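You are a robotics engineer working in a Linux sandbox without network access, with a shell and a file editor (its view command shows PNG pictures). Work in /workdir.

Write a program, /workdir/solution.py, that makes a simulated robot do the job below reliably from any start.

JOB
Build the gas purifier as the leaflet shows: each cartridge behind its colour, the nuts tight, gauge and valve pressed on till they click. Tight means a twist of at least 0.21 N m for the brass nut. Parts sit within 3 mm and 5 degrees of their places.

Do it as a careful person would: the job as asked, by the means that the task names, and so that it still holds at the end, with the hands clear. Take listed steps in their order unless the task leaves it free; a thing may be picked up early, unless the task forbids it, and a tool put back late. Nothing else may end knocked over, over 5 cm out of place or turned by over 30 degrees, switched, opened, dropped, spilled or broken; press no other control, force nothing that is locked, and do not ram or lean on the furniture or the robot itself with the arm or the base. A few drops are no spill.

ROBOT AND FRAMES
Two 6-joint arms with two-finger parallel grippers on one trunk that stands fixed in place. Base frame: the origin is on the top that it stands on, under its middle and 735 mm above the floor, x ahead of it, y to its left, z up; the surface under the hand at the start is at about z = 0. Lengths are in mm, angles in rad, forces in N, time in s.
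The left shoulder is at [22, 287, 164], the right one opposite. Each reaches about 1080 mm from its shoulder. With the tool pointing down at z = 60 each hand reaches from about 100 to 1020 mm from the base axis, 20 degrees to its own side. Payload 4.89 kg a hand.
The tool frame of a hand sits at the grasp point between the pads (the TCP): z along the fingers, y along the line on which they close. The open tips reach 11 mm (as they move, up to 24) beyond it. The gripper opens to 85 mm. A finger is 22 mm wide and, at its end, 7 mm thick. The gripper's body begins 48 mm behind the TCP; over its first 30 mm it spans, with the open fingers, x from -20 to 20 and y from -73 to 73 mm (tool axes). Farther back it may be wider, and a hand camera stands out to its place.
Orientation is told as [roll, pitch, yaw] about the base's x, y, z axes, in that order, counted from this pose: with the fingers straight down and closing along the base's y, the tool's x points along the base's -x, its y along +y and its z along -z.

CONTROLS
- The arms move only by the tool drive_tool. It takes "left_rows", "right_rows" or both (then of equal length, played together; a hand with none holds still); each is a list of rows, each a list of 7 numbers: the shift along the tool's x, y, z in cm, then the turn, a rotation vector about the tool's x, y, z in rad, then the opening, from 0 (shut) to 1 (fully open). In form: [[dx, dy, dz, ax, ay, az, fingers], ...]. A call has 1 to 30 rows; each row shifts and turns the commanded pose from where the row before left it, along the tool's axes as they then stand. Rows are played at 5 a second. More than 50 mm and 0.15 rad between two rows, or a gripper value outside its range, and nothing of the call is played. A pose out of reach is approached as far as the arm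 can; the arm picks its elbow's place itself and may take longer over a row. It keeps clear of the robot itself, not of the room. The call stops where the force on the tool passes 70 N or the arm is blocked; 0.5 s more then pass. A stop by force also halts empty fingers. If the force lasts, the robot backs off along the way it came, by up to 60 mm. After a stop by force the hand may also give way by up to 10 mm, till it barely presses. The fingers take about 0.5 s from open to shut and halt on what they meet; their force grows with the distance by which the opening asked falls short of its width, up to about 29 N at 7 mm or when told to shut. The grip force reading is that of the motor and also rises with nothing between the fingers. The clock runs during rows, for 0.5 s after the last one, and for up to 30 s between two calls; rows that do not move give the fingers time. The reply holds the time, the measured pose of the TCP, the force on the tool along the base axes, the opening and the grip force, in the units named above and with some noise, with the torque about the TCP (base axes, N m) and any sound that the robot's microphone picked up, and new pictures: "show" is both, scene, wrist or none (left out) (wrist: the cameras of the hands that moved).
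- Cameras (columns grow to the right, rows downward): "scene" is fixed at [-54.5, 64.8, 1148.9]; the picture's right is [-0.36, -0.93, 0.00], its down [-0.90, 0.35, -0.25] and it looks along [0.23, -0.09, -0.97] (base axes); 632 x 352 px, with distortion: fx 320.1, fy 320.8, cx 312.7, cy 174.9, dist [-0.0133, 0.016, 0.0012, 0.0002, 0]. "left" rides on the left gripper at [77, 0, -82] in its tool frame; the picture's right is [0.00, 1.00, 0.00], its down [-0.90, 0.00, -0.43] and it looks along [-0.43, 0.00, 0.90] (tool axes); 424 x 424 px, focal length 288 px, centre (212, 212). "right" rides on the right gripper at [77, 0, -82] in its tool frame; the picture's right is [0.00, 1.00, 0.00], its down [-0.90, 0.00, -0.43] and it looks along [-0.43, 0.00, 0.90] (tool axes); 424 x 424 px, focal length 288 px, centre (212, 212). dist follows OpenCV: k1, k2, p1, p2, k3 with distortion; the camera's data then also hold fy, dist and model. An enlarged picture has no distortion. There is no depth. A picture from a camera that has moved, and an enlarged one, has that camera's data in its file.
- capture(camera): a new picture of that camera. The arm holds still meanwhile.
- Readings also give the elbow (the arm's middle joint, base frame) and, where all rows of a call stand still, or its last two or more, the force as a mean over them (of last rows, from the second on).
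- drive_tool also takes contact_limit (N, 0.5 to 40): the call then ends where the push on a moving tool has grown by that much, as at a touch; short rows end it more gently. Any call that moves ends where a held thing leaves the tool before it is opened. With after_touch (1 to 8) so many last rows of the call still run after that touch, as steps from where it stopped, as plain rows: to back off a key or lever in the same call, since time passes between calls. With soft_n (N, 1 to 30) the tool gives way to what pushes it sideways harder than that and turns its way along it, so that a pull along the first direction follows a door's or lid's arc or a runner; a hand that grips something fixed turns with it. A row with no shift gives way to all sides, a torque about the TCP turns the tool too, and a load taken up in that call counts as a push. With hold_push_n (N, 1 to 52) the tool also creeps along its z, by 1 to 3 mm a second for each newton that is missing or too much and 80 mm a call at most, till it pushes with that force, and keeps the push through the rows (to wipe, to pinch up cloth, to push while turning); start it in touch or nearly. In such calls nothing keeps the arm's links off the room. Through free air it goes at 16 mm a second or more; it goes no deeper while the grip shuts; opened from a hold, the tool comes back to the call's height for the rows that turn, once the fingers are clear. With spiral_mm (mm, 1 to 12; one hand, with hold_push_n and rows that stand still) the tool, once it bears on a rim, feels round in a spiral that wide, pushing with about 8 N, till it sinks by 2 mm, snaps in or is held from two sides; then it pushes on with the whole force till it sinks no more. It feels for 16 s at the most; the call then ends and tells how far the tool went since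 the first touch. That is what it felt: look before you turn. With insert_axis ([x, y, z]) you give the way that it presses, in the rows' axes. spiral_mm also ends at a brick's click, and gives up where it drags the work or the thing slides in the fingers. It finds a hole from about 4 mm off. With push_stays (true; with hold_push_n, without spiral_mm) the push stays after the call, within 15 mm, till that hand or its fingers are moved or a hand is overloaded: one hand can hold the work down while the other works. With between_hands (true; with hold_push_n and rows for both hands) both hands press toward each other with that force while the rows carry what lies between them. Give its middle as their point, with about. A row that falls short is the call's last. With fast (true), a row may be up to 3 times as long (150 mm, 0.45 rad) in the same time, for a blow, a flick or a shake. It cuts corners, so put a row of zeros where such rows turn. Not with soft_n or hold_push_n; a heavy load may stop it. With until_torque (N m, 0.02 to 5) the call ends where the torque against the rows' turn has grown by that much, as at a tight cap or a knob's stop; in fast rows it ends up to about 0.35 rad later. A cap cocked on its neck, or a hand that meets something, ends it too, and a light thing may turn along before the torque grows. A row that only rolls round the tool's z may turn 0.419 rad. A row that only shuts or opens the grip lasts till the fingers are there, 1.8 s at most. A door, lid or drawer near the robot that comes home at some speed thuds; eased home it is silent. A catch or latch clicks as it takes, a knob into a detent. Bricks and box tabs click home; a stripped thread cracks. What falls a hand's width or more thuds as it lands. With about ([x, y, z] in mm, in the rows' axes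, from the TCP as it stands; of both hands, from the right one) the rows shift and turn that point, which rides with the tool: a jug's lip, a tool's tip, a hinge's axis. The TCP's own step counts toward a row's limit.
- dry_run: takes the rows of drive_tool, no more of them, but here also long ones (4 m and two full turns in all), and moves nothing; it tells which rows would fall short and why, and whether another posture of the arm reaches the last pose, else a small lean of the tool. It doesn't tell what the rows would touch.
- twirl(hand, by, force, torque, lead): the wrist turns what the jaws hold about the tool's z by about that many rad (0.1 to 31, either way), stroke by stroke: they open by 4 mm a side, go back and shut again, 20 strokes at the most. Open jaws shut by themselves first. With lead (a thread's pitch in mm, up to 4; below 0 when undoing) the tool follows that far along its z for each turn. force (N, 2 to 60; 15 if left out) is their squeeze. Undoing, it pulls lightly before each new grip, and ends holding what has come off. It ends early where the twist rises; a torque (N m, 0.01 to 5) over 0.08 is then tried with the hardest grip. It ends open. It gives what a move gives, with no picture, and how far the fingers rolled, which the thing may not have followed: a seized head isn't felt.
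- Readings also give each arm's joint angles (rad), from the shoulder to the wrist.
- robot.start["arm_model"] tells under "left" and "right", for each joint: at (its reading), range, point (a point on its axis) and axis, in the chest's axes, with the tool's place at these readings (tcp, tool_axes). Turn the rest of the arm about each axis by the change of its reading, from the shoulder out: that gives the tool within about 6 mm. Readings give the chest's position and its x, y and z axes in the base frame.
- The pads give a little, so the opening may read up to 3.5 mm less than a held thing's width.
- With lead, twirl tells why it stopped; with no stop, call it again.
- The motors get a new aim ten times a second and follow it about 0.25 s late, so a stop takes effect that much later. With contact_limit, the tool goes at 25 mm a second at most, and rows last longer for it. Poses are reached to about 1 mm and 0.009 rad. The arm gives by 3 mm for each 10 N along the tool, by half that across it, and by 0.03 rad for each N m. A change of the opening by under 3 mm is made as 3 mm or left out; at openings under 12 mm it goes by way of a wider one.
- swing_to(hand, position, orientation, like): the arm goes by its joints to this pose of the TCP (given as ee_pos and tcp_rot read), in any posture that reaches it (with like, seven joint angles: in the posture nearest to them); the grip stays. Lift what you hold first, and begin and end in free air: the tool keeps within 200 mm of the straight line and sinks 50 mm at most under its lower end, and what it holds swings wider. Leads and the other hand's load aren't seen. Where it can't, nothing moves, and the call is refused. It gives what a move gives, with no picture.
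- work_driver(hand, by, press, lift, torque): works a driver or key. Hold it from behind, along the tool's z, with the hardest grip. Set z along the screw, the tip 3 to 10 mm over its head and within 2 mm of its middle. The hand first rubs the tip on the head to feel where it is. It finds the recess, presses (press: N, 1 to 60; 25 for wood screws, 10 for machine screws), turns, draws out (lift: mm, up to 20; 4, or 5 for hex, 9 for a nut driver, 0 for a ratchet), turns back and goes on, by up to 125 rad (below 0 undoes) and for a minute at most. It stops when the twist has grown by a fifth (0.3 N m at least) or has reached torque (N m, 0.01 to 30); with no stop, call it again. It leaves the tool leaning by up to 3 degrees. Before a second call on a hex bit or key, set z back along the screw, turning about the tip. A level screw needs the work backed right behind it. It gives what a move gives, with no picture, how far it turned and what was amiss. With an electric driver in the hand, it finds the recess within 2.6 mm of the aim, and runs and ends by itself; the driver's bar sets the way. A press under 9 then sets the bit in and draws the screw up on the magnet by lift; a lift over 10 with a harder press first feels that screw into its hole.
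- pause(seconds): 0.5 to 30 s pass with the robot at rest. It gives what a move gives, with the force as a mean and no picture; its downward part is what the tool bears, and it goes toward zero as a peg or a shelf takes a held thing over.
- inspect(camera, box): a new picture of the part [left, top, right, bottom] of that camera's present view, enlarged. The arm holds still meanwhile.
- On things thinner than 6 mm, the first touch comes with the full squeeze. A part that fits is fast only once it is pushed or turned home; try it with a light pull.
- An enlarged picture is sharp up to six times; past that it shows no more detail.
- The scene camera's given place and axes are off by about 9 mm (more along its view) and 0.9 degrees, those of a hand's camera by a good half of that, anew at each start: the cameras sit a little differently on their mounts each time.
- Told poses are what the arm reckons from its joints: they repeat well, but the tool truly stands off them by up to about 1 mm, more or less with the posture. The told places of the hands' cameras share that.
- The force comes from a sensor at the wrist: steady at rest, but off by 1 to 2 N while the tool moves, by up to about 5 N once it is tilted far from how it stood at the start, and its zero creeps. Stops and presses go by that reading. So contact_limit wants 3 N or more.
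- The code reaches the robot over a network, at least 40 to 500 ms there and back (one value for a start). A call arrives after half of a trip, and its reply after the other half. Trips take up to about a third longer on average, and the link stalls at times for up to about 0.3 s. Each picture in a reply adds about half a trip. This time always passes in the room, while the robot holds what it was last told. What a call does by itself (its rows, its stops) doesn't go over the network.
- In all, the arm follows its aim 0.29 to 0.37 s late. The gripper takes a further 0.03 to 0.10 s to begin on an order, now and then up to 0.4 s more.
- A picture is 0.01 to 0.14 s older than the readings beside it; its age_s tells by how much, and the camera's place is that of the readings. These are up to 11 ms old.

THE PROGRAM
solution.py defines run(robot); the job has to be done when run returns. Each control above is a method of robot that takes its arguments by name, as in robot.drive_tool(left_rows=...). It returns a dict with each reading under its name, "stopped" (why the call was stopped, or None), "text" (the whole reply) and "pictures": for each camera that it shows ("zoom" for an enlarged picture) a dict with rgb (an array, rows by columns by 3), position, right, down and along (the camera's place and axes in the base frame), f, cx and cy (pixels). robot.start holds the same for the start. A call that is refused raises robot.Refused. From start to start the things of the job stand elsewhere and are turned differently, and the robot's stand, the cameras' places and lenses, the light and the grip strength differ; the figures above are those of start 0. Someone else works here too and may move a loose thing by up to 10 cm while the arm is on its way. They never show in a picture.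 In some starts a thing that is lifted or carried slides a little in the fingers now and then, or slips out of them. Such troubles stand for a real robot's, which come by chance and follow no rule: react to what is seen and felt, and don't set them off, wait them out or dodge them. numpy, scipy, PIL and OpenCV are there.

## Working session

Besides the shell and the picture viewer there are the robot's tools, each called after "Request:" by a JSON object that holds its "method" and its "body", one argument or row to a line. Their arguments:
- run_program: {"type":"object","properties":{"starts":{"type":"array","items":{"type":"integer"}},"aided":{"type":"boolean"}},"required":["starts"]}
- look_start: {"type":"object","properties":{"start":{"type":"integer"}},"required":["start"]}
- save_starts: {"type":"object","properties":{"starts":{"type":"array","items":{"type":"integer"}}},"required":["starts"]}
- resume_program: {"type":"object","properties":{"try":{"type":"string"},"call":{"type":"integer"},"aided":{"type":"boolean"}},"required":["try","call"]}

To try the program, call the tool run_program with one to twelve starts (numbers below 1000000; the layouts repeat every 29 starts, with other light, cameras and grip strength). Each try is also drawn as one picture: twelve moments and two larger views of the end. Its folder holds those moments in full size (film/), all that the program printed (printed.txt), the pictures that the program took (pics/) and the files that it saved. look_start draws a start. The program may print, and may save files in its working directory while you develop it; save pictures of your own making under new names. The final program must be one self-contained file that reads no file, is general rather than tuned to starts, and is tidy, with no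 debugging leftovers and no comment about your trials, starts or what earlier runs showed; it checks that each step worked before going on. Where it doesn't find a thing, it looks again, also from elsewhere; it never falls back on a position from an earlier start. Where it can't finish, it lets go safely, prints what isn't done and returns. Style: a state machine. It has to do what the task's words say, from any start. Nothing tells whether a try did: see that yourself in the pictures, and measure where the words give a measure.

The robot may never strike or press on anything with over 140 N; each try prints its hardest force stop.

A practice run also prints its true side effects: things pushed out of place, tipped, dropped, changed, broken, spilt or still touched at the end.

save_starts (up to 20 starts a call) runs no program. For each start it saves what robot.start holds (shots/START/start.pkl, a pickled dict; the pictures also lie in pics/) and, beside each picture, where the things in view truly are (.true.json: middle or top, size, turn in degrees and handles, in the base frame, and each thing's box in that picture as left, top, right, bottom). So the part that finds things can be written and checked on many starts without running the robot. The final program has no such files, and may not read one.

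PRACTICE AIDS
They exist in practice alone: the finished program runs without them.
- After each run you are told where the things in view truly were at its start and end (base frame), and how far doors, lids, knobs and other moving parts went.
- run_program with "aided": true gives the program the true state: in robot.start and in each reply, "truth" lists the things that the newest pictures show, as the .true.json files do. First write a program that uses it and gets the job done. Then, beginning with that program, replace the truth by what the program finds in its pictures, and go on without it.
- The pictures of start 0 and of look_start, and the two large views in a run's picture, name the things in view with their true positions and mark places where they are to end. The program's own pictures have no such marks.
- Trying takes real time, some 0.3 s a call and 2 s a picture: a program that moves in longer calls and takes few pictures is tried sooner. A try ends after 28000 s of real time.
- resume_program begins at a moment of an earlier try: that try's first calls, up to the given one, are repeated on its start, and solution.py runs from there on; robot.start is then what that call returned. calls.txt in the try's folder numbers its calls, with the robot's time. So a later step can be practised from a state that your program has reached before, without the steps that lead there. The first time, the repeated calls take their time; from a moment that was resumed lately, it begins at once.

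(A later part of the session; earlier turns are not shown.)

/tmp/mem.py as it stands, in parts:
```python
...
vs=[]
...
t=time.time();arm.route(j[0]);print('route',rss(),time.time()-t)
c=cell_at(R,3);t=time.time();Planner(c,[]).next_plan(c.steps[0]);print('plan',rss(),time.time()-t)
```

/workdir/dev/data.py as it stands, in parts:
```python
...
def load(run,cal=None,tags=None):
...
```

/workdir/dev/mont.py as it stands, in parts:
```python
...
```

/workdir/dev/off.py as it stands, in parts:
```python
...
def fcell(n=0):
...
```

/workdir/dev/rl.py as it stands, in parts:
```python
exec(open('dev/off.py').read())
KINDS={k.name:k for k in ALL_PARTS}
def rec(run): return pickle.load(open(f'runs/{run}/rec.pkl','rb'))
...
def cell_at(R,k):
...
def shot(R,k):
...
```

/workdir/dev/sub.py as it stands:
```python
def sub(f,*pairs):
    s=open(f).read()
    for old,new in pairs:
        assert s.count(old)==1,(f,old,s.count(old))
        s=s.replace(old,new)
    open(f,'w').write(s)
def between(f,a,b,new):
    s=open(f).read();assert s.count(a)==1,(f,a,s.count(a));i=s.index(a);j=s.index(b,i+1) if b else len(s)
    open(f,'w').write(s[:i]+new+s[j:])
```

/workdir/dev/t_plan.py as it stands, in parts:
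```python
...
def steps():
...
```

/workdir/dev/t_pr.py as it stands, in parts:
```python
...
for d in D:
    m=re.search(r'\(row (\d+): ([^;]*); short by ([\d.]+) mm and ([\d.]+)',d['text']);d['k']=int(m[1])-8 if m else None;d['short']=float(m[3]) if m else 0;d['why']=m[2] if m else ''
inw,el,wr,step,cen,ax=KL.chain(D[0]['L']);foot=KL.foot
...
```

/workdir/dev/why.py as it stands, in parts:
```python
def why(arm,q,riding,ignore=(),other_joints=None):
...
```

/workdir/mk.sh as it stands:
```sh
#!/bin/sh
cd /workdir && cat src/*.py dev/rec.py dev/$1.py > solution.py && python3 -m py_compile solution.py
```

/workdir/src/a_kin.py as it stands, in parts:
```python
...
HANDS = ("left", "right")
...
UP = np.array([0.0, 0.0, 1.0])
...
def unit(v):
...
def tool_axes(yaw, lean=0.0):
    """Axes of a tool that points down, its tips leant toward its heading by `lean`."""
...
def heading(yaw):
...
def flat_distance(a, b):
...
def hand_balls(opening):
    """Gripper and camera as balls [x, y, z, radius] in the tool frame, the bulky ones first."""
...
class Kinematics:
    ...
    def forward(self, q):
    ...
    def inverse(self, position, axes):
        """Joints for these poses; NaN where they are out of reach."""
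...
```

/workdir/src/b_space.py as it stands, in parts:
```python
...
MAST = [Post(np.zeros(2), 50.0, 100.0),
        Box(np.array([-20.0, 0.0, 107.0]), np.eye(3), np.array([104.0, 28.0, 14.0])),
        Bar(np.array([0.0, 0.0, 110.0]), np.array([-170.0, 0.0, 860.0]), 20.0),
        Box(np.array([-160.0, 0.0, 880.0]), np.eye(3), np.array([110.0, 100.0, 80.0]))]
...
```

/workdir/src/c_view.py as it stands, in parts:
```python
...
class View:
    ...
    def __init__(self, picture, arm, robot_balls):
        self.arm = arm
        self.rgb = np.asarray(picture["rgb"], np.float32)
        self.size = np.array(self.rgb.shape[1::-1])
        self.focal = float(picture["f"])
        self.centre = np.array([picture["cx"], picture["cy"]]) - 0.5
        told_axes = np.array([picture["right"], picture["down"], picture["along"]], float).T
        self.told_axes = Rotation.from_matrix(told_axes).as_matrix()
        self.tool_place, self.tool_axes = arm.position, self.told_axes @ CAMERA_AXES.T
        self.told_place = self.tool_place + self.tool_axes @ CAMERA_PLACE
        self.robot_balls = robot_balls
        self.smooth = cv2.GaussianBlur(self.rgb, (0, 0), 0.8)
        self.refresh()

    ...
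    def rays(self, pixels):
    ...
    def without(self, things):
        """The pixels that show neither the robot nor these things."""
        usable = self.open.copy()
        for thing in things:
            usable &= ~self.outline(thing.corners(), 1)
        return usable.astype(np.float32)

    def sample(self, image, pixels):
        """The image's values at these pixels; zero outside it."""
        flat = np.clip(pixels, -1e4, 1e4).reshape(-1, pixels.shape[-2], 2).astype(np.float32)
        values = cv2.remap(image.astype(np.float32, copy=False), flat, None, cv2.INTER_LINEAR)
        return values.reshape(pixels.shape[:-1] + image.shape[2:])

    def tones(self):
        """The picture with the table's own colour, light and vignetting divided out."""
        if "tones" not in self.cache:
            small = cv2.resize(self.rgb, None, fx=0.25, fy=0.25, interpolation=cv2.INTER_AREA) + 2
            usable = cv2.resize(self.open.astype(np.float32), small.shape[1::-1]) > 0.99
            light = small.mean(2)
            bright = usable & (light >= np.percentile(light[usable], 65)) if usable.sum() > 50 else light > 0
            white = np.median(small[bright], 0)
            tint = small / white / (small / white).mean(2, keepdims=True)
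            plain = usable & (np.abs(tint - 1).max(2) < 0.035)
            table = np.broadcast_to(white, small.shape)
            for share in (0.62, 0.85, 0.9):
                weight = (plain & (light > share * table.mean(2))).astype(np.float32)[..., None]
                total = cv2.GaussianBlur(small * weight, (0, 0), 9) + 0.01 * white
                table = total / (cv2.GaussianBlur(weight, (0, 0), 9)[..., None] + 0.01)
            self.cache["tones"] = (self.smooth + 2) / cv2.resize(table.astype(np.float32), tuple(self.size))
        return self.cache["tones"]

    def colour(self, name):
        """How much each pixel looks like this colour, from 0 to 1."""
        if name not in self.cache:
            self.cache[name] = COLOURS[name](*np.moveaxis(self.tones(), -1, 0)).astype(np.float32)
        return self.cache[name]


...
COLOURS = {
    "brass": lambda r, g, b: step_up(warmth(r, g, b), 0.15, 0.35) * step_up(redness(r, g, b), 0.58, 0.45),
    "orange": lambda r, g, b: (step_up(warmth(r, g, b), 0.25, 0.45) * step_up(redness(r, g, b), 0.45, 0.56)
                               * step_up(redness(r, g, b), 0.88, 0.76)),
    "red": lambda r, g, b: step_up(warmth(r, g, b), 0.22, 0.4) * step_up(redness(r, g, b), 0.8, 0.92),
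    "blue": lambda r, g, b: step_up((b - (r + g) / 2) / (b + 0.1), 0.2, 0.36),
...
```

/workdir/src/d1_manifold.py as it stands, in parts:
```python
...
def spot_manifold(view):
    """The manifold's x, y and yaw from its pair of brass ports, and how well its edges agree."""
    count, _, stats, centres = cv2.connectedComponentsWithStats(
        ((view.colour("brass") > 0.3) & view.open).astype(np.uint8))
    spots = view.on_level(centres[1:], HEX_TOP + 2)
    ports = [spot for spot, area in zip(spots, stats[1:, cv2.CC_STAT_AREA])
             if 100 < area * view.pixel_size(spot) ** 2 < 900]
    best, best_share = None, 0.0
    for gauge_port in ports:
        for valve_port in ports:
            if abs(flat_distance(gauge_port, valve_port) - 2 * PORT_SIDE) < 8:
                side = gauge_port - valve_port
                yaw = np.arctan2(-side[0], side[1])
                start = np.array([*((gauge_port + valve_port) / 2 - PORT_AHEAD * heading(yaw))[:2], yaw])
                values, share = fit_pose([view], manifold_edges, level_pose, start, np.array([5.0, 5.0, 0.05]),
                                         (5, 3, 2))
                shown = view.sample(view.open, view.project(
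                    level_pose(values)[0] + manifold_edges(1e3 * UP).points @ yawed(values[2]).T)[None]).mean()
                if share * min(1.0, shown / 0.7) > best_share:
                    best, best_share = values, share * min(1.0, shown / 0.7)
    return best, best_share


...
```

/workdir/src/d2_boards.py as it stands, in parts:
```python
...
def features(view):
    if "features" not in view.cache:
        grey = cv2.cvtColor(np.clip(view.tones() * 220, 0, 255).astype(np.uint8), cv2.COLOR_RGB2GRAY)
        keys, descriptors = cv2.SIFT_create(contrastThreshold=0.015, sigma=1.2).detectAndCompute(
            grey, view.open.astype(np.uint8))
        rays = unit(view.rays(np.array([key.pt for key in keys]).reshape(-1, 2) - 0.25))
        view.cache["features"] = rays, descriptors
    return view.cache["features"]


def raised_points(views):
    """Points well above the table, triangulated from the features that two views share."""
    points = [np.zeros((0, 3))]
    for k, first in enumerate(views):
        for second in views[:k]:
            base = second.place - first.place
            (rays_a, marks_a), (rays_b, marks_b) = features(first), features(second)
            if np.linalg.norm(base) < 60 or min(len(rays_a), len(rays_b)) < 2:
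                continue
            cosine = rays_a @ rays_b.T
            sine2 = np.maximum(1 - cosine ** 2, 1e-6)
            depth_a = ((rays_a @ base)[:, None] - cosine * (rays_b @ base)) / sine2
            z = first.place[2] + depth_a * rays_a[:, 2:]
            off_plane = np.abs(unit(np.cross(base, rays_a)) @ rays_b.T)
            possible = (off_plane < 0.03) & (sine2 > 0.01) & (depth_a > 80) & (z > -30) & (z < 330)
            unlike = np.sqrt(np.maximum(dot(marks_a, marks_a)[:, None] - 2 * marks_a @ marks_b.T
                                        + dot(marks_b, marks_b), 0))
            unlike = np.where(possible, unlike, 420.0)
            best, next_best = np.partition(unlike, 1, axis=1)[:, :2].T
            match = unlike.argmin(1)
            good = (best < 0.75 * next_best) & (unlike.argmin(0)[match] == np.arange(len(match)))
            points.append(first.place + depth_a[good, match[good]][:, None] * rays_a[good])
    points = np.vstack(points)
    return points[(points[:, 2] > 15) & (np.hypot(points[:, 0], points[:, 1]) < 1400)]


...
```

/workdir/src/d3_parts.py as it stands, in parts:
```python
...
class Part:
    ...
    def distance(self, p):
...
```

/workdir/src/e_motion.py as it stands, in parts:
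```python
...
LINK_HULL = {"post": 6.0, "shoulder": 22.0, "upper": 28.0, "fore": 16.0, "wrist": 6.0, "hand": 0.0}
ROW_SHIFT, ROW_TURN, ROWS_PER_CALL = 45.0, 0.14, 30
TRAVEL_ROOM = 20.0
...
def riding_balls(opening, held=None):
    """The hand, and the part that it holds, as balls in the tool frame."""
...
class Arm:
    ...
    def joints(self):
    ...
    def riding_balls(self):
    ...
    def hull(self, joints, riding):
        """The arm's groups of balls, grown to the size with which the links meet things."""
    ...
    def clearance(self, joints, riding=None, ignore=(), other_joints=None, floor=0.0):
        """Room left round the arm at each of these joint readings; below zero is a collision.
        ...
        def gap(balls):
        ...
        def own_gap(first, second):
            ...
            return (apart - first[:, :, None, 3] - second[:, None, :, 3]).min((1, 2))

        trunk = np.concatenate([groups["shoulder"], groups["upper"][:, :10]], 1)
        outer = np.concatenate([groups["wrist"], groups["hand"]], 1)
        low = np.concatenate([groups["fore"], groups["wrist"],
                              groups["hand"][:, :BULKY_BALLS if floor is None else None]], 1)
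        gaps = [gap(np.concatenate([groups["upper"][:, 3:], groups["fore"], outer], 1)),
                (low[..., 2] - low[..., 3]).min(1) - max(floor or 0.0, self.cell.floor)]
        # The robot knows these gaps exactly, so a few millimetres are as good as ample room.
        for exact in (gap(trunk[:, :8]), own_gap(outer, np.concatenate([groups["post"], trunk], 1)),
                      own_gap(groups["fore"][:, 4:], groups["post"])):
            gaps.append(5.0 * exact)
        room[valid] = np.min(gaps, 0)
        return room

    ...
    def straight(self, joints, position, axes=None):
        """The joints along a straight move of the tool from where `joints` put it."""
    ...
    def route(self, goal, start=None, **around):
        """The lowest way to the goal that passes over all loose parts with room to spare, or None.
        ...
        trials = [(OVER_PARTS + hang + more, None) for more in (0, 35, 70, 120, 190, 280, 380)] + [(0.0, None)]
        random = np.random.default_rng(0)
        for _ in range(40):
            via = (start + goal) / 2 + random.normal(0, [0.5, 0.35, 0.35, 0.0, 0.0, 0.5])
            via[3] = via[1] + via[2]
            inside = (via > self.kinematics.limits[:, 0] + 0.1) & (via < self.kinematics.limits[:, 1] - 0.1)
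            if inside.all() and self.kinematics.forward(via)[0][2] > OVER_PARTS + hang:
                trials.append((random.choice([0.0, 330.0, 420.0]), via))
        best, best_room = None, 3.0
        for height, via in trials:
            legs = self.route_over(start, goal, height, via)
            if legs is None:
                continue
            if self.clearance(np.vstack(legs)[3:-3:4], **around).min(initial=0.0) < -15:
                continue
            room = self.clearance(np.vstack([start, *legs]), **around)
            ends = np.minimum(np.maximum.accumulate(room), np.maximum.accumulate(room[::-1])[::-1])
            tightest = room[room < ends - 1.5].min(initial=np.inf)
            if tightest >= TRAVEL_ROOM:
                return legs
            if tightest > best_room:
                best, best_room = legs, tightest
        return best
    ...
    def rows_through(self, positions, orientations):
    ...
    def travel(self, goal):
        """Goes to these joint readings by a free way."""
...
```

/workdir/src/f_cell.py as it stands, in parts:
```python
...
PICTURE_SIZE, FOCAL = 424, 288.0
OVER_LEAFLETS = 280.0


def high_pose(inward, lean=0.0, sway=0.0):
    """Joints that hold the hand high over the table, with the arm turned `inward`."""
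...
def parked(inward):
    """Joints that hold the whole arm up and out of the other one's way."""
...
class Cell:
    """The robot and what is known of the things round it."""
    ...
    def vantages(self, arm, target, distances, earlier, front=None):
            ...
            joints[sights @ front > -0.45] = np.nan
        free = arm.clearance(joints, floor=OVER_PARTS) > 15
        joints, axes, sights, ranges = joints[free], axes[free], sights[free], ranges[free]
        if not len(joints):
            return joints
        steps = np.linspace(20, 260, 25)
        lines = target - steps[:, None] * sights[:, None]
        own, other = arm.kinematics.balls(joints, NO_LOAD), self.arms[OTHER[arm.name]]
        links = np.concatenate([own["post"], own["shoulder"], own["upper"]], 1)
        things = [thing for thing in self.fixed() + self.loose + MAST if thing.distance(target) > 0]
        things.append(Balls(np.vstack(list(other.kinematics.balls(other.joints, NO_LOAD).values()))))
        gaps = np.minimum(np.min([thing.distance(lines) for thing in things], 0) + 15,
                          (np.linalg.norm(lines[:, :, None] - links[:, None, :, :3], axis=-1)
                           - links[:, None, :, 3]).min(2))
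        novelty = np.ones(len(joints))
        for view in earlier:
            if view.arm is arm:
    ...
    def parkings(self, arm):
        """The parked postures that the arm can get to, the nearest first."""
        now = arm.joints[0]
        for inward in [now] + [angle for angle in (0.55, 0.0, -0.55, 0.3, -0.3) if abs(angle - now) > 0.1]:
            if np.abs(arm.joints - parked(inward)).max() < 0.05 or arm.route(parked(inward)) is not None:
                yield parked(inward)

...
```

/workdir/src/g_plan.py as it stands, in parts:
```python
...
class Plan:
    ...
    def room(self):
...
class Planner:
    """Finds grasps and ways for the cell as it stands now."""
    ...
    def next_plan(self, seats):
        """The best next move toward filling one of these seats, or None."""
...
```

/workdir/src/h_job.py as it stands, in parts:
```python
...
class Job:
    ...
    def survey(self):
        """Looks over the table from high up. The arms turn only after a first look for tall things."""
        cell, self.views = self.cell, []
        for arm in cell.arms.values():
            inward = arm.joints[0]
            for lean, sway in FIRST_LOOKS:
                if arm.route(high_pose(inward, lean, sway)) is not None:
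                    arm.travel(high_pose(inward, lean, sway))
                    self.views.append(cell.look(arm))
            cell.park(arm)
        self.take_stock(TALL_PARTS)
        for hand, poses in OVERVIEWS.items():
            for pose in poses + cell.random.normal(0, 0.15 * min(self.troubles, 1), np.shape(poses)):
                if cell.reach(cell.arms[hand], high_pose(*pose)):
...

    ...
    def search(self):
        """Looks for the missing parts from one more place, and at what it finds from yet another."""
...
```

```bash
cd /workdir && cat > /tmp/ed.py <<'E'
import sys;sys.path.insert(0,'dev')
from sub import *
sub('src/c_view.py',
('''        self.rgb = np.asarray(picture["rgb"], np.float32)
''','''        self.rgb = np.asarray(picture["rgb"], np.uint8)
'''),
('''        self.smooth = cv2.GaussianBlur(self.rgb, (0, 0), 0.8)
''',''),
('''        return usable.astype(np.float32)

    def sample(self, image, pixels):
        """The image's values at these pixels; zero outside it."""
        flat = np.clip(pixels, -1e4, 1e4).reshape(-1, pixels.shape[-2], 2).astype(np.float32)
        values = cv2.remap(image.astype(np.float32, copy=False), flat, None, cv2.INTER_LINEAR)
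        return values.reshape(pixels.shape[:-1] + image.shape[2:])
''','''        return usable * np.uint8(255)

    def sample(self, image, pixels):
        """The image's values at these pixels, with masks and bytes as shares of one; zero outside it."""
        flat = np.clip(pixels, -1e4, 1e4).reshape(-1, pixels.shape[-2], 2).astype(np.float32)
        image = image * np.uint8(255) if image.dtype == bool else image
        values = cv2.remap(image, flat, None, cv2.INTER_LINEAR).reshape(pixels.shape[:-1] + image.shape[2:])
        return values / np.float32(255) if image.dtype == np.uint8 else values
'''),
('''            small = cv2.resize(self.rgb, None,''','''            rgb = self.rgb.astype(np.float32) + 2
            small = cv2.resize(rgb, None,'''),
('''interpolation=cv2.INTER_AREA) + 2
''','''interpolation=cv2.INTER_AREA)
'''),
('''(self.smooth + 2) / cv2.resize(table.astype(np.float32), tuple(self.size))''',
 '''cv2.GaussianBlur(rgb, (0, 0), 0.8) / cv2.resize(table.astype(np.float32), tuple(self.size))'''),
('''this colour, from 0 to 1."""''','''this colour, from 0 to 255."""'''),
('''COLOURS[name](*np.moveaxis(self.tones(), -1, 0)).astype(np.float32)''','''np.uint8(255 * COLOURS[name](*np.moveaxis(self.tones(), -1, 0)))'''),
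)
sub('src/d1_manifold.py',('view.colour("brass") > 0.3','view.colour("brass") > 75'))
sub('src/d2_boards.py',
('''view.cache["features"] = rays, descriptors''','''view.cache["features"] = rays.astype(np.float32), descriptors'''),
('''            base = second.place - first.place
''','''            base = (second.place - first.place).astype(np.float32)
'''),
('''            z = first.place[2] + depth_a''','''            z = float(first.place[2]) + depth_a'''),
('''np.abs(unit(np.cross(base, rays_a)) @ rays_b.T)''','''np.abs(unit(np.cross(base, rays_a)).astype(np.float32) @ rays_b.T)'''),
)
E
python3 /tmp/ed.py; sed -i 's/cell_at(R,3)/cell_at(R,5)/' /tmp/mem.py; python3 /tmp/mem.py; python3 -c "
import pickle;print(pickle.load(open('shots/0/start.pkl','rb'))['pictures']['left']['rgb'].dtype)"
```

```text
loaded 120 147
views 166
spot 203 2.406909942626953
raised 294 3.466096878051758
boards 294 0.3594629764556885
parts 294 13 13.258465766906738
vant 327 0.3029670715332031
route 327 0.04026007652282715
plan 327 0.33522820472717285
uint8
```

```bash
cd /workdir && cat > /tmp/mem2.py <<'E'
exec(open('dev/rl.py').read())
import resource,tracemalloc
def rss(): return resource.getrusage(resource.RUSAGE_SELF).ru_maxrss//1024
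print('libs',rss())
R=rec('024_start9');print('loaded',rss(),len(R['shots']))
vs=[shot(R,k)[1] for k in range(18)]
[v.tones() for v in vs];print('views',rss())
print([len(features(v)[0]) for v in vs],rss())
raised_points(vs);print(rss())
E
python3 /tmp/mem2.py; for s in 19 22; do grep -n -B4 -A1 "TROUBLE" runs/024_start$s/log.txt | head -14 | cut -c1-330; done
```

```text
libs 83
loaded 120 147
views 199
[1091, 340, 525, 1124, 656, 1196, 686, 1362, 1243, 729, 567, 752, 766, 356, 1093, 847, 282, 350] 241
282
136-303 t540 s92 verify>CHOOSE cpu0 
137-305 t541 s93 choose>APPROACH cpu5 #12 nut[78.6, -300.0, 0.0] right park 0.50 pick z[-0.34, -0.34, -0.88] r23/22 -> nut[100.0, -120.0, 0.0]
138-       s93 measure_resting d[0.8, 1.0, 0.0] ax[0.0, 0.0, 0.0] sh1.00 err [-0.4, -1.0, -0.5] tilt 0 | err [0.3, -0.0, -0.5] tilt 0
139-     310 drive_tool 557.6  ["right hand out of reach, approached as far as the arm can: row 2 (row 2: the arm would meet the robot's body; short by 8.0 mm and 0.0 rad)"]
140:305 t541 approach TROUBLE the right arm did not reach its aim: it fell short
141-310 t558 s94 recover>CHOOSE cpu0 
142-312 t560 s94 choose>APPROACH cpu3 #13 nut[79.3, -299.0, 0.0] right park 0.50 pick z[-0.34, -0.34, -0.88] r25/22 -> nut[100.0, -120.0, 0.0]
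143-       s94 measure_resting d[-0.1, -0.1, 0.0] ax[0.0, 0.0, 0.0] sh1.00 err [0.3, -0.0, -0.5] tilt 0 | err [0.2, -0.2, -0.5] tilt 0
144-     316 drive_tool 567.1  ["right hand out of reach, approached as far as the arm can: row 2 (row 2: the arm would meet the robot's body; short by 8.0 mm and 0.0 rad)"]
145:312 t560 approach TROUBLE the right arm did not reach its aim: it fell short
146-316 t567 s95 recover>CHOOSE cpu0 
147-318 t569 s95 choose>APPROACH cpu4 #14 nut[79.2, -299.2, 0.0] right park 0.50 pick z[-0.34, -0.34, -0.88] r25/22 -> nut[100.0, -120.0, 0.0]
148-       s95 measure_resting d[-0.6, -0.4, 0.0] ax[0.0, 0.0, 0.0] sh1.00 err [0.2, -0.2, -0.5] tilt 0 | err [-0.4, -0.6, -0.5] tilt 0
149-     322 drive_tool 577.7  ["right hand out of reach, approached as far as the arm can: row 2 (row 2: the arm would meet the robot's body; short by 8.0 mm and 0.0 rad)"]
138-303 t547 s92 approach>CHOOSE cpu0 nut[159.5, -365.6, 0.0] lost [] last nut[160.0, -365.2, 0.0]
139-310 t560 s95 choose>APPROACH cpu7 #13 nut[160.0, -365.2, 0.0] right park 0.54 pick z[-0.18, -0.66, -0.73] r21/22 -> nut[380.0, -320.0, 0.0]
140-       s95 measure_resting d[-1.1, 0.0, 0.0] ax[0.0, 0.0, 0.0] sh0.75 err [0.0, 0.8, -0.5] tilt 0 | err [-1.1, 0.9, -0.5] tilt 0
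141-     314 drive_tool 571.5  ["right hand out of reach, approached as far as the arm can: row 1 (row 1: the arm would meet the robot's body; short by 18.0 mm and 0.0 rad)"]
142:310 t560 approach TROUBLE the right arm did not reach its aim: it fell short
143-314 t572 s96 recover>CHOOSE cpu0 
144-316 t573 s96 choose>APPROACH cpu5 #14 nut[158.9, -365.1, 0.0] right park 0.54 pick z[-0.34, -0.59, -0.73] r18/22 -> nut[380.0, -320.0, 0.0]
145-       s96 measure_resting d[0.7, -0.5, 0.0] ax[0.0, 0.0, 0.0] sh0.72 err [-1.1, 0.9, -0.5] tilt 0 | err [-0.4, 0.3, -0.5] tilt 0
146-     320 drive_tool 582.8  ["right hand out of reach, approached as far as the arm can: row 1 (row 1: the arm would meet the robot's body; short by 14.0 mm and 0.0 rad)"]
147:316 t573 approach TROUBLE the right arm did not reach its aim: it fell short
148-320 t583 s97 recover>CHOOSE cpu0 
149-322 t585 s97 choose>APPROACH cpu6 #15 nut[159.6, -365.7, 0.0] right park 0.54 pick z[-0.18, -0.66, -0.73] r18/22 -> nut[380.0, -320.0, 0.0]
150-       s97 measure_resting d[-0.7, 0.2, 0.0] ax[0.0, 0.0, 0.0] sh0.77 err [-0.4, 0.3, -0.5] tilt 0 | err [-1.1, 0.5, -0.5] tilt 0
151-     326 drive_tool 595.1  ["right hand out of reach, approached as far as the arm can: row 1 (row 1: the arm would meet the robot's body; short by 19.0 mm and 0.0 rad)"]
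```

```bash
cd /workdir && cat > dev/e10.py <<'E'
def run(robot):
    c=Cell(robot);out=[];rnd=np.random.default_rng(0)
    for h in HANDS: c.arms[h].travel(parked(min(c.arms[h].joints[0],.5)))
    c.floor=0
    for hand in('right','left'):
        arm=c.arms[hand];K=arm.kinematics;n=0
        while n<(330 if hand=='right' else 120):
            if hand=='right' and n%3: p=K.foot+rnd.uniform(90,300)*heading(rnd.uniform(-.6,2.2))
            elif hand=='left' and n%2: p=K.foot+rnd.uniform(90,300)*heading(rnd.uniform(-1.7,.3))
            else: p=rnd.uniform(60,170)*heading(rnd.uniform(-1.7,1.7))
            p[2]=rnd.choice([15.,15.,80.]);ax=tool_axes(rnd.uniform(-np.pi,np.pi),rnd.choice([0,0,-.25,.25,-.5,.5,-.75,-1.]))
            q=K.inverse(p,ax)
            if np.isnan(q).any(): continue
            arm.asked_opening=50.;rid=riding_balls(50.)
            r=arm.clearance(q,rid,floor=None)[0]
            if not -100<r<60: continue
            away=unit(unit((p-(K.foot if flat_distance(p,K.foot)<310 else 0))*[1,1,0])+.6*UP)
            far=p+130*away;qf=K.inverse(far,ax)
            if np.isnan(qf).any() or arm.clearance(qf,rid)[0]<50 or np.isnan(arm.straight(qf,p)).any(): continue
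            legs=arm.route(qf,riding=rid)
            if legs is None: continue
            Q=np.vstack(legs);Q=Q[np.unique(np.linspace(0,len(Q)-1,22).round().astype(int))]
            P_,A_=K.forward(Q);rows=arm.rows_through([*P_,p],[*A_,ax])
            try: t=robot.dry_run(**{hand+'_rows':rows})['text']
            except robot.Refused as e: t='REF '+str(e)
            out.append(dict(hand=hand,p=p,ax=ax,away=away,n=len(rows),t=t));n+=1
    pickle.dump(out,open('dry.pkl','wb'))
E
./mk.sh e10
```

```text
(no output)
```

Request:
{"method": "run_program", "body": {
  "starts": [0],
  "aided": true
}}

```text
start 0: the program ran to its end; ended at 139 s after 452 calls; force stops 0; side effects: none; picture: runs/025_start0/film.png
truly, at the start (base frame, mm): drying cartridge middle [266.0, 184.0, 42.0], turned -132.0 degrees; column sleeve middle [516.0, 293.0, 50.0], turned 25.0 degrees; column lid middle [433.0, -536.0, 11.0], turned 67.0 degrees; oxygen cartridge middle [121.0, 237.0, 42.0], turned -73.0 degrees; column sleeve middle [77.0, 89.0, 50.0], turned -27.0 degrees; column lid middle [277.0, -545.0, 11.0], turned 103.0 degrees; carbon cartridge middle [182.0, 70.0, 42.0], turned -54.0 degrees; column sleeve middle [340.0, 82.0, 50.0], turned -40.0 degrees; column lid middle [49.0, -283.0, 11.0], turned -49.0 degrees; brass nut middle [237.0, -331.0, 9.0], turned 163.0 degrees; brass nut middle [219.0, -415.0, 9.0], turned -115.0 degrees; pressure gauge middle [410.0, -311.0, 18.0], turned 53.0 degrees; relief valve middle [296.0, -439.0, 14.0], turned -75.0 degrees; purifier leaflet middle [593.0, -102.0, 133.0], turned -90.0 degrees; pellet case middle [620.0, -520.0, 9.0], turned -8.0 degrees
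truly, at the end (base frame, mm): drying cartridge middle [266.0, 184.0, 42.0], turned -132.0 degrees; column sleeve middle [516.0, 293.0, 50.0], turned 25.0 degrees; column lid middle [433.0, -536.0, 11.0], turned 67.0 degrees; oxygen cartridge middle [121.0, 237.0, 42.0], turned -73.0 degrees; column sleeve middle [77.0, 89.0, 50.0], turned -27.0 degrees; column lid middle [277.0, -545.0, 11.0], turned 103.0 degrees; carbon cartridge middle [182.0, 70.0, 42.0], turned -54.0 degrees; column sleeve middle [340.0, 82.0, 50.0], turned -40.0 degrees; column lid middle [49.0, -283.0, 11.0], turned -49.0 degrees; brass nut middle [144.0, -283.0, 9.0], turned -87.0 degrees; brass nut middle [237.0, -331.0, 9.0], turned 163.0 degrees; brass nut middle [219.0, -415.0, 9.0], turned -115.0 degrees; pressure gauge middle [410.0, -311.0, 18.0], turned 53.0 degrees; relief valve middle [296.0, -439.0, 14.0], turned -75.0 degrees
```

```bash
cd /workdir && cat > dev/t_dry.py <<'E'
exec(open('dev/off.py').read())
import re,collections
D=pickle.load(open('runs/025_start0/dry.pkl','rb'));c=fcell(0)
print(collections.Counter(re.sub(r'[-\d.]+','#',d['t'])[:150] for d in D).most_common(8))
def pairs(arm,q):
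    g=arm.hull(q,riding_balls(50.));out={}
    H=g['hand'];G=dict(fore=g['fore'][4:],w1=g['wrist'][:5],w2=g['wrist'][5:9],w3=g['wrist'][9:],body=H[:2],cam=H[2:4],kn=H[4:12],fing=H[12:])
    T=dict(post=g['post'][:5],flange=g['post'][5:],sh=g['shoulder'],up=g['upper'][:10])
    for a,A in G.items():
        for b,B in T.items():
            if a=='fore' and b in('sh','up'): continue
            out[a+'-'+b]=(np.linalg.norm(A[:,None,:3]-B[None,:,:3],axis=-1)-A[:,None,3]-B[None,:,3]).min()
        for k,t in enumerate(MAST[:3]): out[a+f'-mast{k}']=(t.distance(A[:,:3])-A[:,3]).min()
    return out
ok=collections.defaultdict(list);bad=collections.defaultdict(list)
for d in D:
    arm=c.arms[d['hand']];m=re.search(r'row (\d+): ([^;]*); short by ([\d.]+) mm and ([\d.]+)',d['t'])
    if m and int(m[1])!=d['n']: continue
    p=d['p']+(float(m[3])*d['away'] if m else 0)
    o=pairs(arm,arm.kinematics.inverse(p,d['ax']));k=min(o,key=o.get)
    d['o']=o;d['bad']=bool(m);d['short']=m and float(m[3])
    (bad if m else ok)[k].append(round(o[k]))
for k in sorted(set(ok)|set(bad)): print(k,'OK',sorted(ok[k])[:8],len(ok[k]),'| EDGE',sorted(bad[k])[::-1][:22],len(bad[k]))
E
python3 dev/t_dry.py
```

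```text
[('every row is in reach', 353), ("right hand would fall short: row # (row #: the arm would meet the robot's body; short by # mm and # rad; no clear posture reaches the last pose from h", 79), ("left hand would fall short: row # (row #: the arm would meet the robot's body; short by # mm and # rad; no clear posture reaches the last pose from he", 18)]
body-mast1 OK [-37, -30, -25, -22, -19, -17, -12, -12] 18 | EDGE [-5, -8, -10, -25, -32, -36, -37, -47] 8
cam-mast0 OK [] 0 | EDGE [-23] 1
cam-mast1 OK [-35, -35, -35, -32, -18, -17, -17, -12] 37 | EDGE [-5] 1
cam-mast2 OK [6] 1 | EDGE [-10] 1
cam-sh OK [-18, -14, -11, -10, -10, -10, -10, -9] 55 | EDGE [-2] 1
cam-up OK [139, 155, 166] 3 | EDGE [] 0
fing-flange OK [-6, 17, 17, 41, 44, 49, 53, 59] 17 | EDGE [33, 25, 23] 3
fing-mast0 OK [-12, -7, -4, 0, 2, 4, 5, 6] 19 | EDGE [18, 17] 2
fing-mast1 OK [-12, -12, -9, -5, -4, -3, 7, 8] 25 | EDGE [] 0
fing-sh OK [] 0 | EDGE [16, 11, 8, 0] 4
kn-mast0 OK [4, 6] 2 | EDGE [-1, -3, -4, -13] 4
kn-mast1 OK [-31, -22, -12, -10, -10, -9, -9, -9] 27 | EDGE [10, -1, -7, -8, -10, -20, -27] 7
kn-mast2 OK [] 0 | EDGE [8, 1] 2
kn-sh OK [2, 4, 11, 11, 15, 37] 6 | EDGE [21, 18, 18, 17, 17, 15, 15, 14, 13, 11, 9, 5, 5, 1, -2] 15
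w2-mast1 OK [25, 106, 132] 3 | EDGE [] 0
w2-up OK [-8, -7, -6, -5, -5, -3, -3, -3] 134 | EDGE [29, 24, 13, 4, 3, 2, 2, 0, 0, 0, -1, -1, -1, -1, -1, -1, -1, -1, -2, -2, -2, -2] 44
w3-mast1 OK [10, 32, 51, 55, 71, 73] 6 | EDGE [] 0
w3-mast2 OK [] 0 | EDGE [-5, -7, -9, -10] 4
```

```bash
cd /workdir && cat >> dev/t_dry.py <<'E'
print()
from scipy.optimize import minimize
S=[d for d in D if 'o' in d]
def geo(d):
    arm=c.arms[d['hand']];p=d['p']+(d['short']*d['away'] if d['bad'] else 0);q=arm.kinematics.inverse(p,d['ax'])
    g=arm.hull(q,riding_balls(50.));return p,d['ax'][:,2],g
G=[geo(d) for d in S]
def capsule_gaps(z0,z1,r):
    out=[]
    for (p,z,g),d in zip(G,S):
        A=p+np.linspace(z0,z1,12)[:,None]*z
        f=lambda B:(np.linalg.norm(A[:,None]-B[None,:,:3],axis=-1)-B[None,:,3]).min()-r
        out.append([f(g['post'][:5]),f(g['post'][5:]),f(g['shoulder']),f(g['upper'][:10]),*[t.distance(A).min()-r for t in MAST[:3]],d['o']['w2-up']])
    return np.array(out)
bad=np.array([d['bad'] for d in S]);names=['post','flange','sh','up','m0','m1','m2','w2up']
for z0,z1,r in((-130,-40,55),(-130,-20,55),(-130,0,55)):
    X=capsule_gaps(z0,z1,r);print(z0,z1,r)
    for k,n in enumerate(names):
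        sel=X.argmin(1)==k
        print('  ',n,'OK',np.sort(X[~bad,k]).round().astype(int)[:7].tolist(),'EDGE',np.sort(X[bad&sel,k])[::-1].round().astype(int)[:24].tolist())
E
python3 dev/t_dry.py | tail -27
```

```text
-130 -40 55
   post OK [9, 12, 12, 13, 15, 21, 23] EDGE []
   flange OK [4, 7, 8, 10, 15, 17, 19] EDGE [39, 39, 35]
   sh OK [-3, 7, 11, 16, 17, 17, 19] EDGE [27, 17, 15, 13, 12, 12, 12, 10, 10, 0, -3, -4, -19, -27]
   up OK [13, 14, 20, 21, 22, 25, 27] EDGE []
   m0 OK [-29, -18, -17, -16, -13, -11, -10] EDGE [16, 16, 11, 6, 5, 4, 3, -1, -11]
   m1 OK [-50, -50, -44, -43, -42, -38, -38] EDGE [19, 3, -5, -10, -10, -11, -15, -15, -18, -21, -23, -26, -31, -38, -39, -40, -45, -50, -51, -55, -59]
   m2 OK [-9, 4, 11, 17, 18, 18, 20] EDGE []
   w2up OK [-8, -7, -6, -5, -5, -3, -3] EDGE [29, 29, 24, 18, 16, 16, 14, 13, 10, 4, 3, 2, 2, 0, 0, 0, -1, -1, -1, -1, -1, -1, -1, -1]
-130 -20 55
   post OK [-2, -2, -1, 0, 2, 8, 9] EDGE [25]
   flange OK [-12, -11, -10, -7, -2, -1, 3] EDGE [26, 21, 20, 17, 0]
   sh OK [-6, 6, 11, 16, 17, 17, 18] EDGE [27, 17, 15, 13, 12, 12, 12, 10, 8, -3, -12, -12, -28, -36]
   up OK [12, 14, 20, 21, 22, 25, 26] EDGE []
   m0 OK [-39, -26, -26, -21, -20, -19, -18] EDGE [11, 8, 7, 5, 4, 3, -1, -3, -11]
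   m1 OK [-55, -55, -51, -50, -46, -43, -38] EDGE [19, 3, -6, -10, -10, -11, -15, -15, -18, -21, -24, -28, -30, -38, -39, -40, -45, -50, -54, -56, -60]
   m2 OK [-9, 4, 5, 10, 14, 17, 18] EDGE []
   w2up OK [-8, -7, -6, -5, -5, -3, -3] EDGE [24, 18, 16, 16, 14, 13, 10, 4, 2, 2, 0, 0, 0, -1, -1, -1, -1, -1, -1, -1, -1, -2, -2, -2]
-130 0 55
   post OK [-14, -14, -12, -12, -9, -4, -3] EDGE [23]
   flange OK [-28, -27, -27, -23, -19, -17, -11] EDGE [16, 12, 5, -2, -15]
   sh OK [-7, 6, 11, 16, 17, 17, 18] EDGE [27, 17, 15, 13, 12, 12, 12, 10, 7, -4, -18, -20, -33, -41]
   up OK [12, 14, 20, 21, 22, 25, 26] EDGE []
   m0 OK [-39, -36, -36, -35, -33, -33, -33] EDGE [11, 5, 4, 3, 2, 0, -1, -6, -11]
   m1 OK [-54, -53, -52, -50, -49, -43, -42] EDGE [19, 3, -6, -10, -10, -11, -15, -15, -18, -21, -24, -27, -31, -38, -39, -40, -45, -50, -54, -55, -58]
   m2 OK [-9, 3, 4, 4, 13, 17, 17] EDGE []
   w2up OK [-8, -7, -6, -5, -5, -3, -3] EDGE [24, 18, 16, 16, 14, 13, 10, 4, 2, 2, 0, 0, 0, -1, -1, -1, -1, -1, -1, -1, -1, -2, -2, -2]
```

```bash
cd /workdir && cat > /tmp/ed.py <<'E'
import sys;sys.path.insert(0,'dev')
from sub import *
sub('src/e_motion.py',
('''        # The robot knows these gaps exactly, so a few millimetres are as good as ample room.
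        for exact in (gap(trunk[:, :8]), own_gap(outer, np.concatenate([groups["post"], trunk], 1)),
                      own_gap(groups["fore"][:, 4:], groups["post"])):
''','''        body, jaws = np.concatenate([groups["post"], trunk], 1), groups["hand"][:, 4:len(hand_balls(0))]
        # The robot knows these gaps exactly, so a few millimetres are as good as ample room.
        for exact in (gap(trunk[:, :8]), own_gap(outer, body), own_gap(jaws, body) - JAW_HULL,
                      own_gap(groups["fore"][:, 4:], groups["post"])):
'''),
('''ROW_SHIFT, ROW_TURN''','''JAW_HULL = 22.0
ROW_SHIFT, ROW_TURN'''),
('''            if self.clearance(np.vstack(legs)[3:-3:4], **around).min(initial=0.0) < -15:
''','''            if self.clearance(np.vstack(legs)[3:-3:4], **around).min(initial=0.0) < least - 15:
'''),
('''        best, best_room = None, 3.0
''','''        best, best_room, least = None, 3.0, min(self.clearance(start, **around)[0], 0.0)
'''),
)
sub('src/f_cell.py',
('''        for inward in [now] + [angle for angle in (0.55, 0.0, -0.55, 0.3, -0.3) if abs(angle - now) > 0.1]:
''','''        for inward in [now] + [angle for angle in PARKING_ANGLES if abs(angle - now) > 0.1]:
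'''),
('''OVER_LEAFLETS = 280.0
''','''OVER_LEAFLETS = 280.0
PARKING_ANGLES = (0.55, 0.0, -0.55, 0.3, -0.3, -1.1, -1.6, 1.1)
'''))
sub('src/h_job.py',
('''            inward = arm.joints[0]
''','''            inward = next((angle for angle in arm.joints[0] - np.arange(0, 1, 0.05)
                           if arm.clearance(high_pose(angle))[0] > 0), arm.joints[0])
'''))
E
python3 /tmp/ed.py; python3 -c "
import pickle;m=pickle.load(open('dev/man.pkl','rb'));print(m)"; grep -h -o "man \[[^]]*\]" runs/024_start24/log.txt; head -c 600 runs/024_start24/log.txt; (python3 dev/t_plan.py 0 1 2 3 4 5 6 7 8 9 10 11 12 13 14 > /tmp/p1.txt &  python3 dev/t_plan.py 15 16 17 18 19 20 21 22 24 25 26 27 28 > /tmp/p2.txt; wait); cat /tmp/p1.txt /tmp/p2.txt
```

```text
{0: -120.0, 1: 30, 2: -70.0, 3: -20.0, 4: -120, 5: -70, 6: 30.0, 7: -70.0, 8: -120.0, 9: -120.0, 10: -70, 11: 30.0, 12: -20, 13: -70.0, 14: -70.0, 15: -70, 16: -20, 17: -20, 18: -70, 19: -20, 20: 80, 21: 130.0, 22: -120.0, 23: None, 24: 130, 25: -70.0, 26: -20, 27: -70.0, 28: -120.0}
0 t0 survey TROUBLE the left arm cannot get out of the way
0 t0 s0 recover>SURVEY cpu0 
0 t0 survey TROUBLE the left arm cannot get out of the way
0 t0 s0 recover>SURVEY cpu0 
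0 t0 survey TROUBLE the left arm cannot get out of the way
0 t0 s0 recover>SURVEY cpu0 
0 t0 survey TROUBLE the left arm cannot get out of the way
0 t0 s0 recover>SURVEY cpu0 
0 t0 survey TROUBLE the left arm cannot get out of the way
0 t0 s0 recover>SURVEY cpu0 
0 t0 survey TROUBLE the left arm cannot get out of the way
0 t0 s0 recover>SURVEY cpu0 
0 t0 survey TROUBLE the left arm cannot get out of the way
0 t0 s0 recov
Still running in the background as job /tmp/bash_jobs.1000/8408e4f98604 (pid 4924).
```

View /workdir/shots/24/pics/000_scene.png

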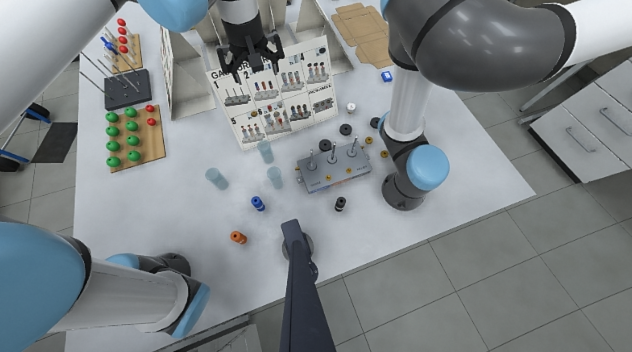

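```bash
cat /tmp/p1.txt /tmp/p2.txt; ps aux | grep t_plan | head
```

```text
0 52s lid(49,-283)R -0.50 r32/28; lid(277,-545)R -0.25 r47/28; bras(219,-415)R -0.50>-0.50(320,-560) r33/41 8s; bras(237,-331)R -0.25>-0.25(320,-340) r43/34; bras(144,-283)R -0.50>-0.50(100,-120) r41/41 9s; reli(296,-439)R 0.40>0.40(360,-440) r46/46 6s; reli(360,-440)R 0.55>-0.92(360,-440) r41/46 7s
1 50s oxyg(333,501)R -0.25 r29/34; slee(525,332)R -0.25 r53/28; lid(264,-376)R -0.25 r30/28; bras(156,-294)R -0.50>-0.50(340,-320) r41/41 10s; reli(461,-259)R 0.40>-1.07(440,-300) r22/23 11s
2 74s lid(118,-39)R 0.25 r21/34 7s; bras(312,-418)R -0.25>-0.25(340,-520) r38/44 9s; bras(266,-328)R -0.25>-0.25(320,-320) r44/37 9s; bras(348,-236)R 0.00 r7/25 39s
3 17s lid(57,-256)R -0.50 r43/47 9s
4 49s bras(195,-467)R -0.50>-0.50(360,-460) r30/41 7s; bras(113,-270)R -0.50>-0.50(100,-120) r35/41 9s; bras(197,-293)R 0.25>0.25(100,-120) r15/43 10s; reli(256,-325)R -0.25>-0.25(340,-360) r27/61 9s
5 26s lid(192,-342)R -0.50 r31/28 8s; bras(192,-257)R -0.25>-0.25(340,-320) r38/44 7s
6 54s slee(237,516)R -0.50 r26/19 8s; lid(233,-446)R -0.50 r31/47 12s; lid(63,-252)R -0.50 r43/35 8s; bras(170,-216)R -0.25>-0.25(100,-120) r44/33 7s
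7 281s oxyg(225,259)R 0.00 r29/26 14s; dryi(357,244)R 0.00 r30/34 13s; NONE[('carb', [255.0, 84.0])]; slee(185,-126)R 0.25 r5/33 44s; lid(304,-352)R -0.25 r25/28; lid(314,-439)R -0.25 r47/28; bras(149,-313)R -0.50>-0.50(360,-420) r17/41 8s; bras(238,-344)R -0.25>-0.25(360,-420) r44/44; bras(171,-262)R -0.25>-0.25(140,-160) r44/44; reli(472,-359)R 0.55>-0.92(440,-400) r38/27
8 33s lid(169,-552)R -0.50 r33/28 7s; bras(122,-290)R -0.50>-0.50(100,-120) r41/41 9s; bras(252,-345)R -0.25>-0.25(320,-340) r41/34
9 115s lid(501,-409)R 0.00 r38/26 16s; lid(168,-34)R 0.00 r14/33 18s; lid(379,-218)R 0.00 r8/33 44s; bras(290,-477)R -0.25>-0.25(440,-460) r27/44 7s; bras(239,-390)R 0.25>0.25(440,-460) r20/44 10s; bras(118,-222)R -0.25>-0.25(100,-120) r44/33 6s; reli(323,-409)R -0.77>0.70(360,-400) r22/39
10 51s carb(111,17)R -0.25 r11/34; lid(45,-246)R -0.50 r35/28 11s; bras(206,-335)R -0.50>-0.50(420,-440) r27/41 11s; bras(272,-331)R -0.25>-0.25(420,-440) r42/32 8s; bras(142,-230)R -0.25>-0.25(100,-120) r44/33
11 45s dryi(103,243)R 0.25 r26/34; lid(194,-456)R -0.50 r32/47 8s; lid(157,-304)R -0.50 r16/35 8s; bras(230,-318)R -0.25>-0.25(320,-320) r44/44 7s; bras(191,-207)R -0.25>-0.25(160,-160) r44/44 6s
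15 168s slee(394,-80)R 0.00 r24/27 15s; NONE[('slee', [78.0, 51.0])]; lid(241,-524)R -0.25 r32/28; bras(197,-368)R -0.50>-0.50(360,-420) r25/34 7s; bras(136,-324)R 0.50>0.50(100,-120) r15/22 9s
16 36s slee(318,425)R -0.25 r56/28; bras(286,-340)R -0.25>-0.25(380,-320) r25/44 7s; bras(111,-217)R -0.25>-0.25(100,-120) r44/33
17 41s slee(313,464)R -0.25 r41/28; lid(118,-299)R -0.50 r17/47 9s; lid(129,-216)R -0.25 r47/28; bras(240,-361)R -0.25>-0.25(360,-400) r28/44 7s; bras(282,-296)R -0.25>-0.25(360,-360) r26/44 6s
18 55s lid(158,-314)R -0.50 r43/28; lid(231,-407)R -0.50 r26/35 8s; bras(309,-432)R -0.25>-0.25(380,-300) r44/37 10s; bras(126,-210)R -0.25>-0.25(80,-140) r24/40 8s; bras(177,-192)R -0.25>-0.25(100,-120) r23/33 10s; reli(415,-393)R -0.92>0.55(400,-420) r11/57
19 89s slee(180,-129)R -0.25 r10/28 52s; lid(216,-448)R -0.50 r38/35 8s; lid(272,-277)R -0.25 r47/28; bras(146,-290)R -0.50>-0.50(280,-260) r41/36 9s; bras(172,-211)R -0.25>-0.25(140,-160) r44/42 7s
20 236s oxyg(365,465)R -0.25 r59/21; slee(403,3)R 0.00 r31/22 20s; NONE[('slee', [372.0, 90.0])]; lid(110,-228)R -0.25 r28/28; lid(110,-22)R 0.25 r12/34 9s; bras(292,-171)R 0.00 r27/36 7s; bras(199,-211)R -0.25>-0.25(180,-140) r28/44 9s; bras(249,-256)R -0.25>-0.25(220,-160) r29/44 9s; reli(445,-171)R 0.55>-0.92(420,-220) r10/46
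21 70s dryi(304,373)R 0.00 r36/42 16s; oxyg(296,597)R -0.75>-0.75(340,560) r16/15 30s; oxyg(340,560)R -0.50 r16/21 8s; slee(374,449)R -0.25 r68/33; lid(147,-256)R -0.25 r22/28
22 54s lid(70,-195)R -0.25 r47/27; bras(243,-310)R -0.25>-0.25(100,-120) r27/29; reli(435,-395)R 0.00>0.00(440,-420) r52/52 31s; reli(440,-420)R 0.40>-1.07(340,-360) r12/25
agent     5061  0.0  0.0   4320  2608 ?        S    14:03   0:00 grep t_plan
```

```bash
cd /workdir && pkill -f t_plan; python3 - <<'E'
import pickle
m=pickle.load(open('dev/man.pkl','rb'));m[20]=30;pickle.dump(m,open('dev/man.pkl','wb'))
E
grep -h -o "man \[[^]]*\]" runs/024_start*/log.txt; cat > /tmp/pr.py <<'E'
exec(open('dev/rl.py').read());exec(open('dev/why.py').read())
R=rec('024_start7');c=cell_at(R,len(R['states'])-1)
seats=[s for s in c.steps[0] if not s.done];print([(s.kind.name,s.spot) for s in seats],[(p.kind.name,p.foot.round()) for p in c.loose if p.kind is seats[0].kind],c.manifold.values)
import cProfile,pstats
pr=cProfile.Profile();pr.enable();print(Planner(c,[]).next_plan(seats));pr.disable()
pstats.Stats(pr).sort_stats('cumtime').print_stats(28)
E
python3 /tmp/pr.py | cut -c1-150
```

```text
man [302.38, -69.57, 0.0]
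man [303.63, -69.63, -0.0]
man [304.81, -69.15, 0.0]
man [303.49, 29.4, 0.0]
man [304.19, 130.68, -0.0]
man [304.37, -120.06, -0.0]
man [470.39, 193.25, 2.36]
man [302.95, -70.37, -0.0]
man [304.45, -120.6, -0.0]
[('carbon cartridge', (0.0, -80.0))] [('carbon cartridge', array([254.,  81.,   0.]))] [ 3.03643068e+02 -6.99301649e+01 -9.92217579e-04]
None
         35175574 function calls (34858936 primitive calls) in 132.118 seconds

   Ordered by: cumulative time
   List reduced from 240 to 28 due to restriction <28>

   ncalls  tottime  percall  cumtime  percall filename:lineno(function)
        1    0.000    0.000  132.135  132.135 src/g_plan.py:280(next_plan)
     13/3    0.000    0.000  132.135   44.045 src/g_plan.py:78(best_of)
     1378    1.480    0.001  120.057    0.087 src/g_plan.py:104(stances)
       11    0.077    0.007  115.515   10.501 src/g_plan.py:154(fits)
394243/77623    0.346    0.000  104.110    0.001 {built-in method builtins.any}
        1    0.007    0.007  104.006  104.006 src/g_plan.py:260(clearings)
       11    0.000    0.000  103.997    9.454 src/g_plan.py:262(unbarred)
       21    0.000    0.000  103.997    4.952 src/g_plan.py:263(<genexpr>)
       10    0.000    0.000  103.997   10.400 src/g_plan.py:276(fit_room)
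     2053    0.629    0.000   96.858    0.047 src/e_motion.py:69(clearance)
     4106    2.411    0.001   69.178    0.017 src/e_motion.py:83(gap)
      890    0.064    0.000   56.745    0.064 src/g_plan.py:133(fit_stances)
   479693   27.212    0.000   27.212    0.000 {method 'reduce' of 'numpy.ufunc' objects}
    42862    0.415    0.000   26.444    0.001 src/d3_parts.py:96(corners)
    85724    1.933    0.000   25.091    0.000 src/c_view.py:178(ring_edges)
    55155   12.045    0.000   22.608    0.000 src/d3_parts.py:91(distance)
     4106   17.992    0.004   21.175    0.005 src/b_space.py:59(distance)
     6159    8.401    0.001   21.048    0.003 src/e_motion.py:86(own_gap)
        1    0.000    0.000   16.612   16.612 src/g_plan.py:286(<genexpr>)
        1    0.028    0.028   16.350   16.350 src/g_plan.py:214(moves)
    85724    0.480    0.000   13.105    0.000 src/a_kin.py:78(across)
        1    0.000    0.000   11.518   11.518 src/g_plan.py:284(<genexpr>)
      177    0.347    0.002   10.384    0.059 src/e_motion.py:138(route)
    21032    3.286    0.000   10.354    0.000 src/b_space.py:46(distance)
     1073    0.004    0.000   10.351    0.010 src/g_plan.py:96(crews)
```

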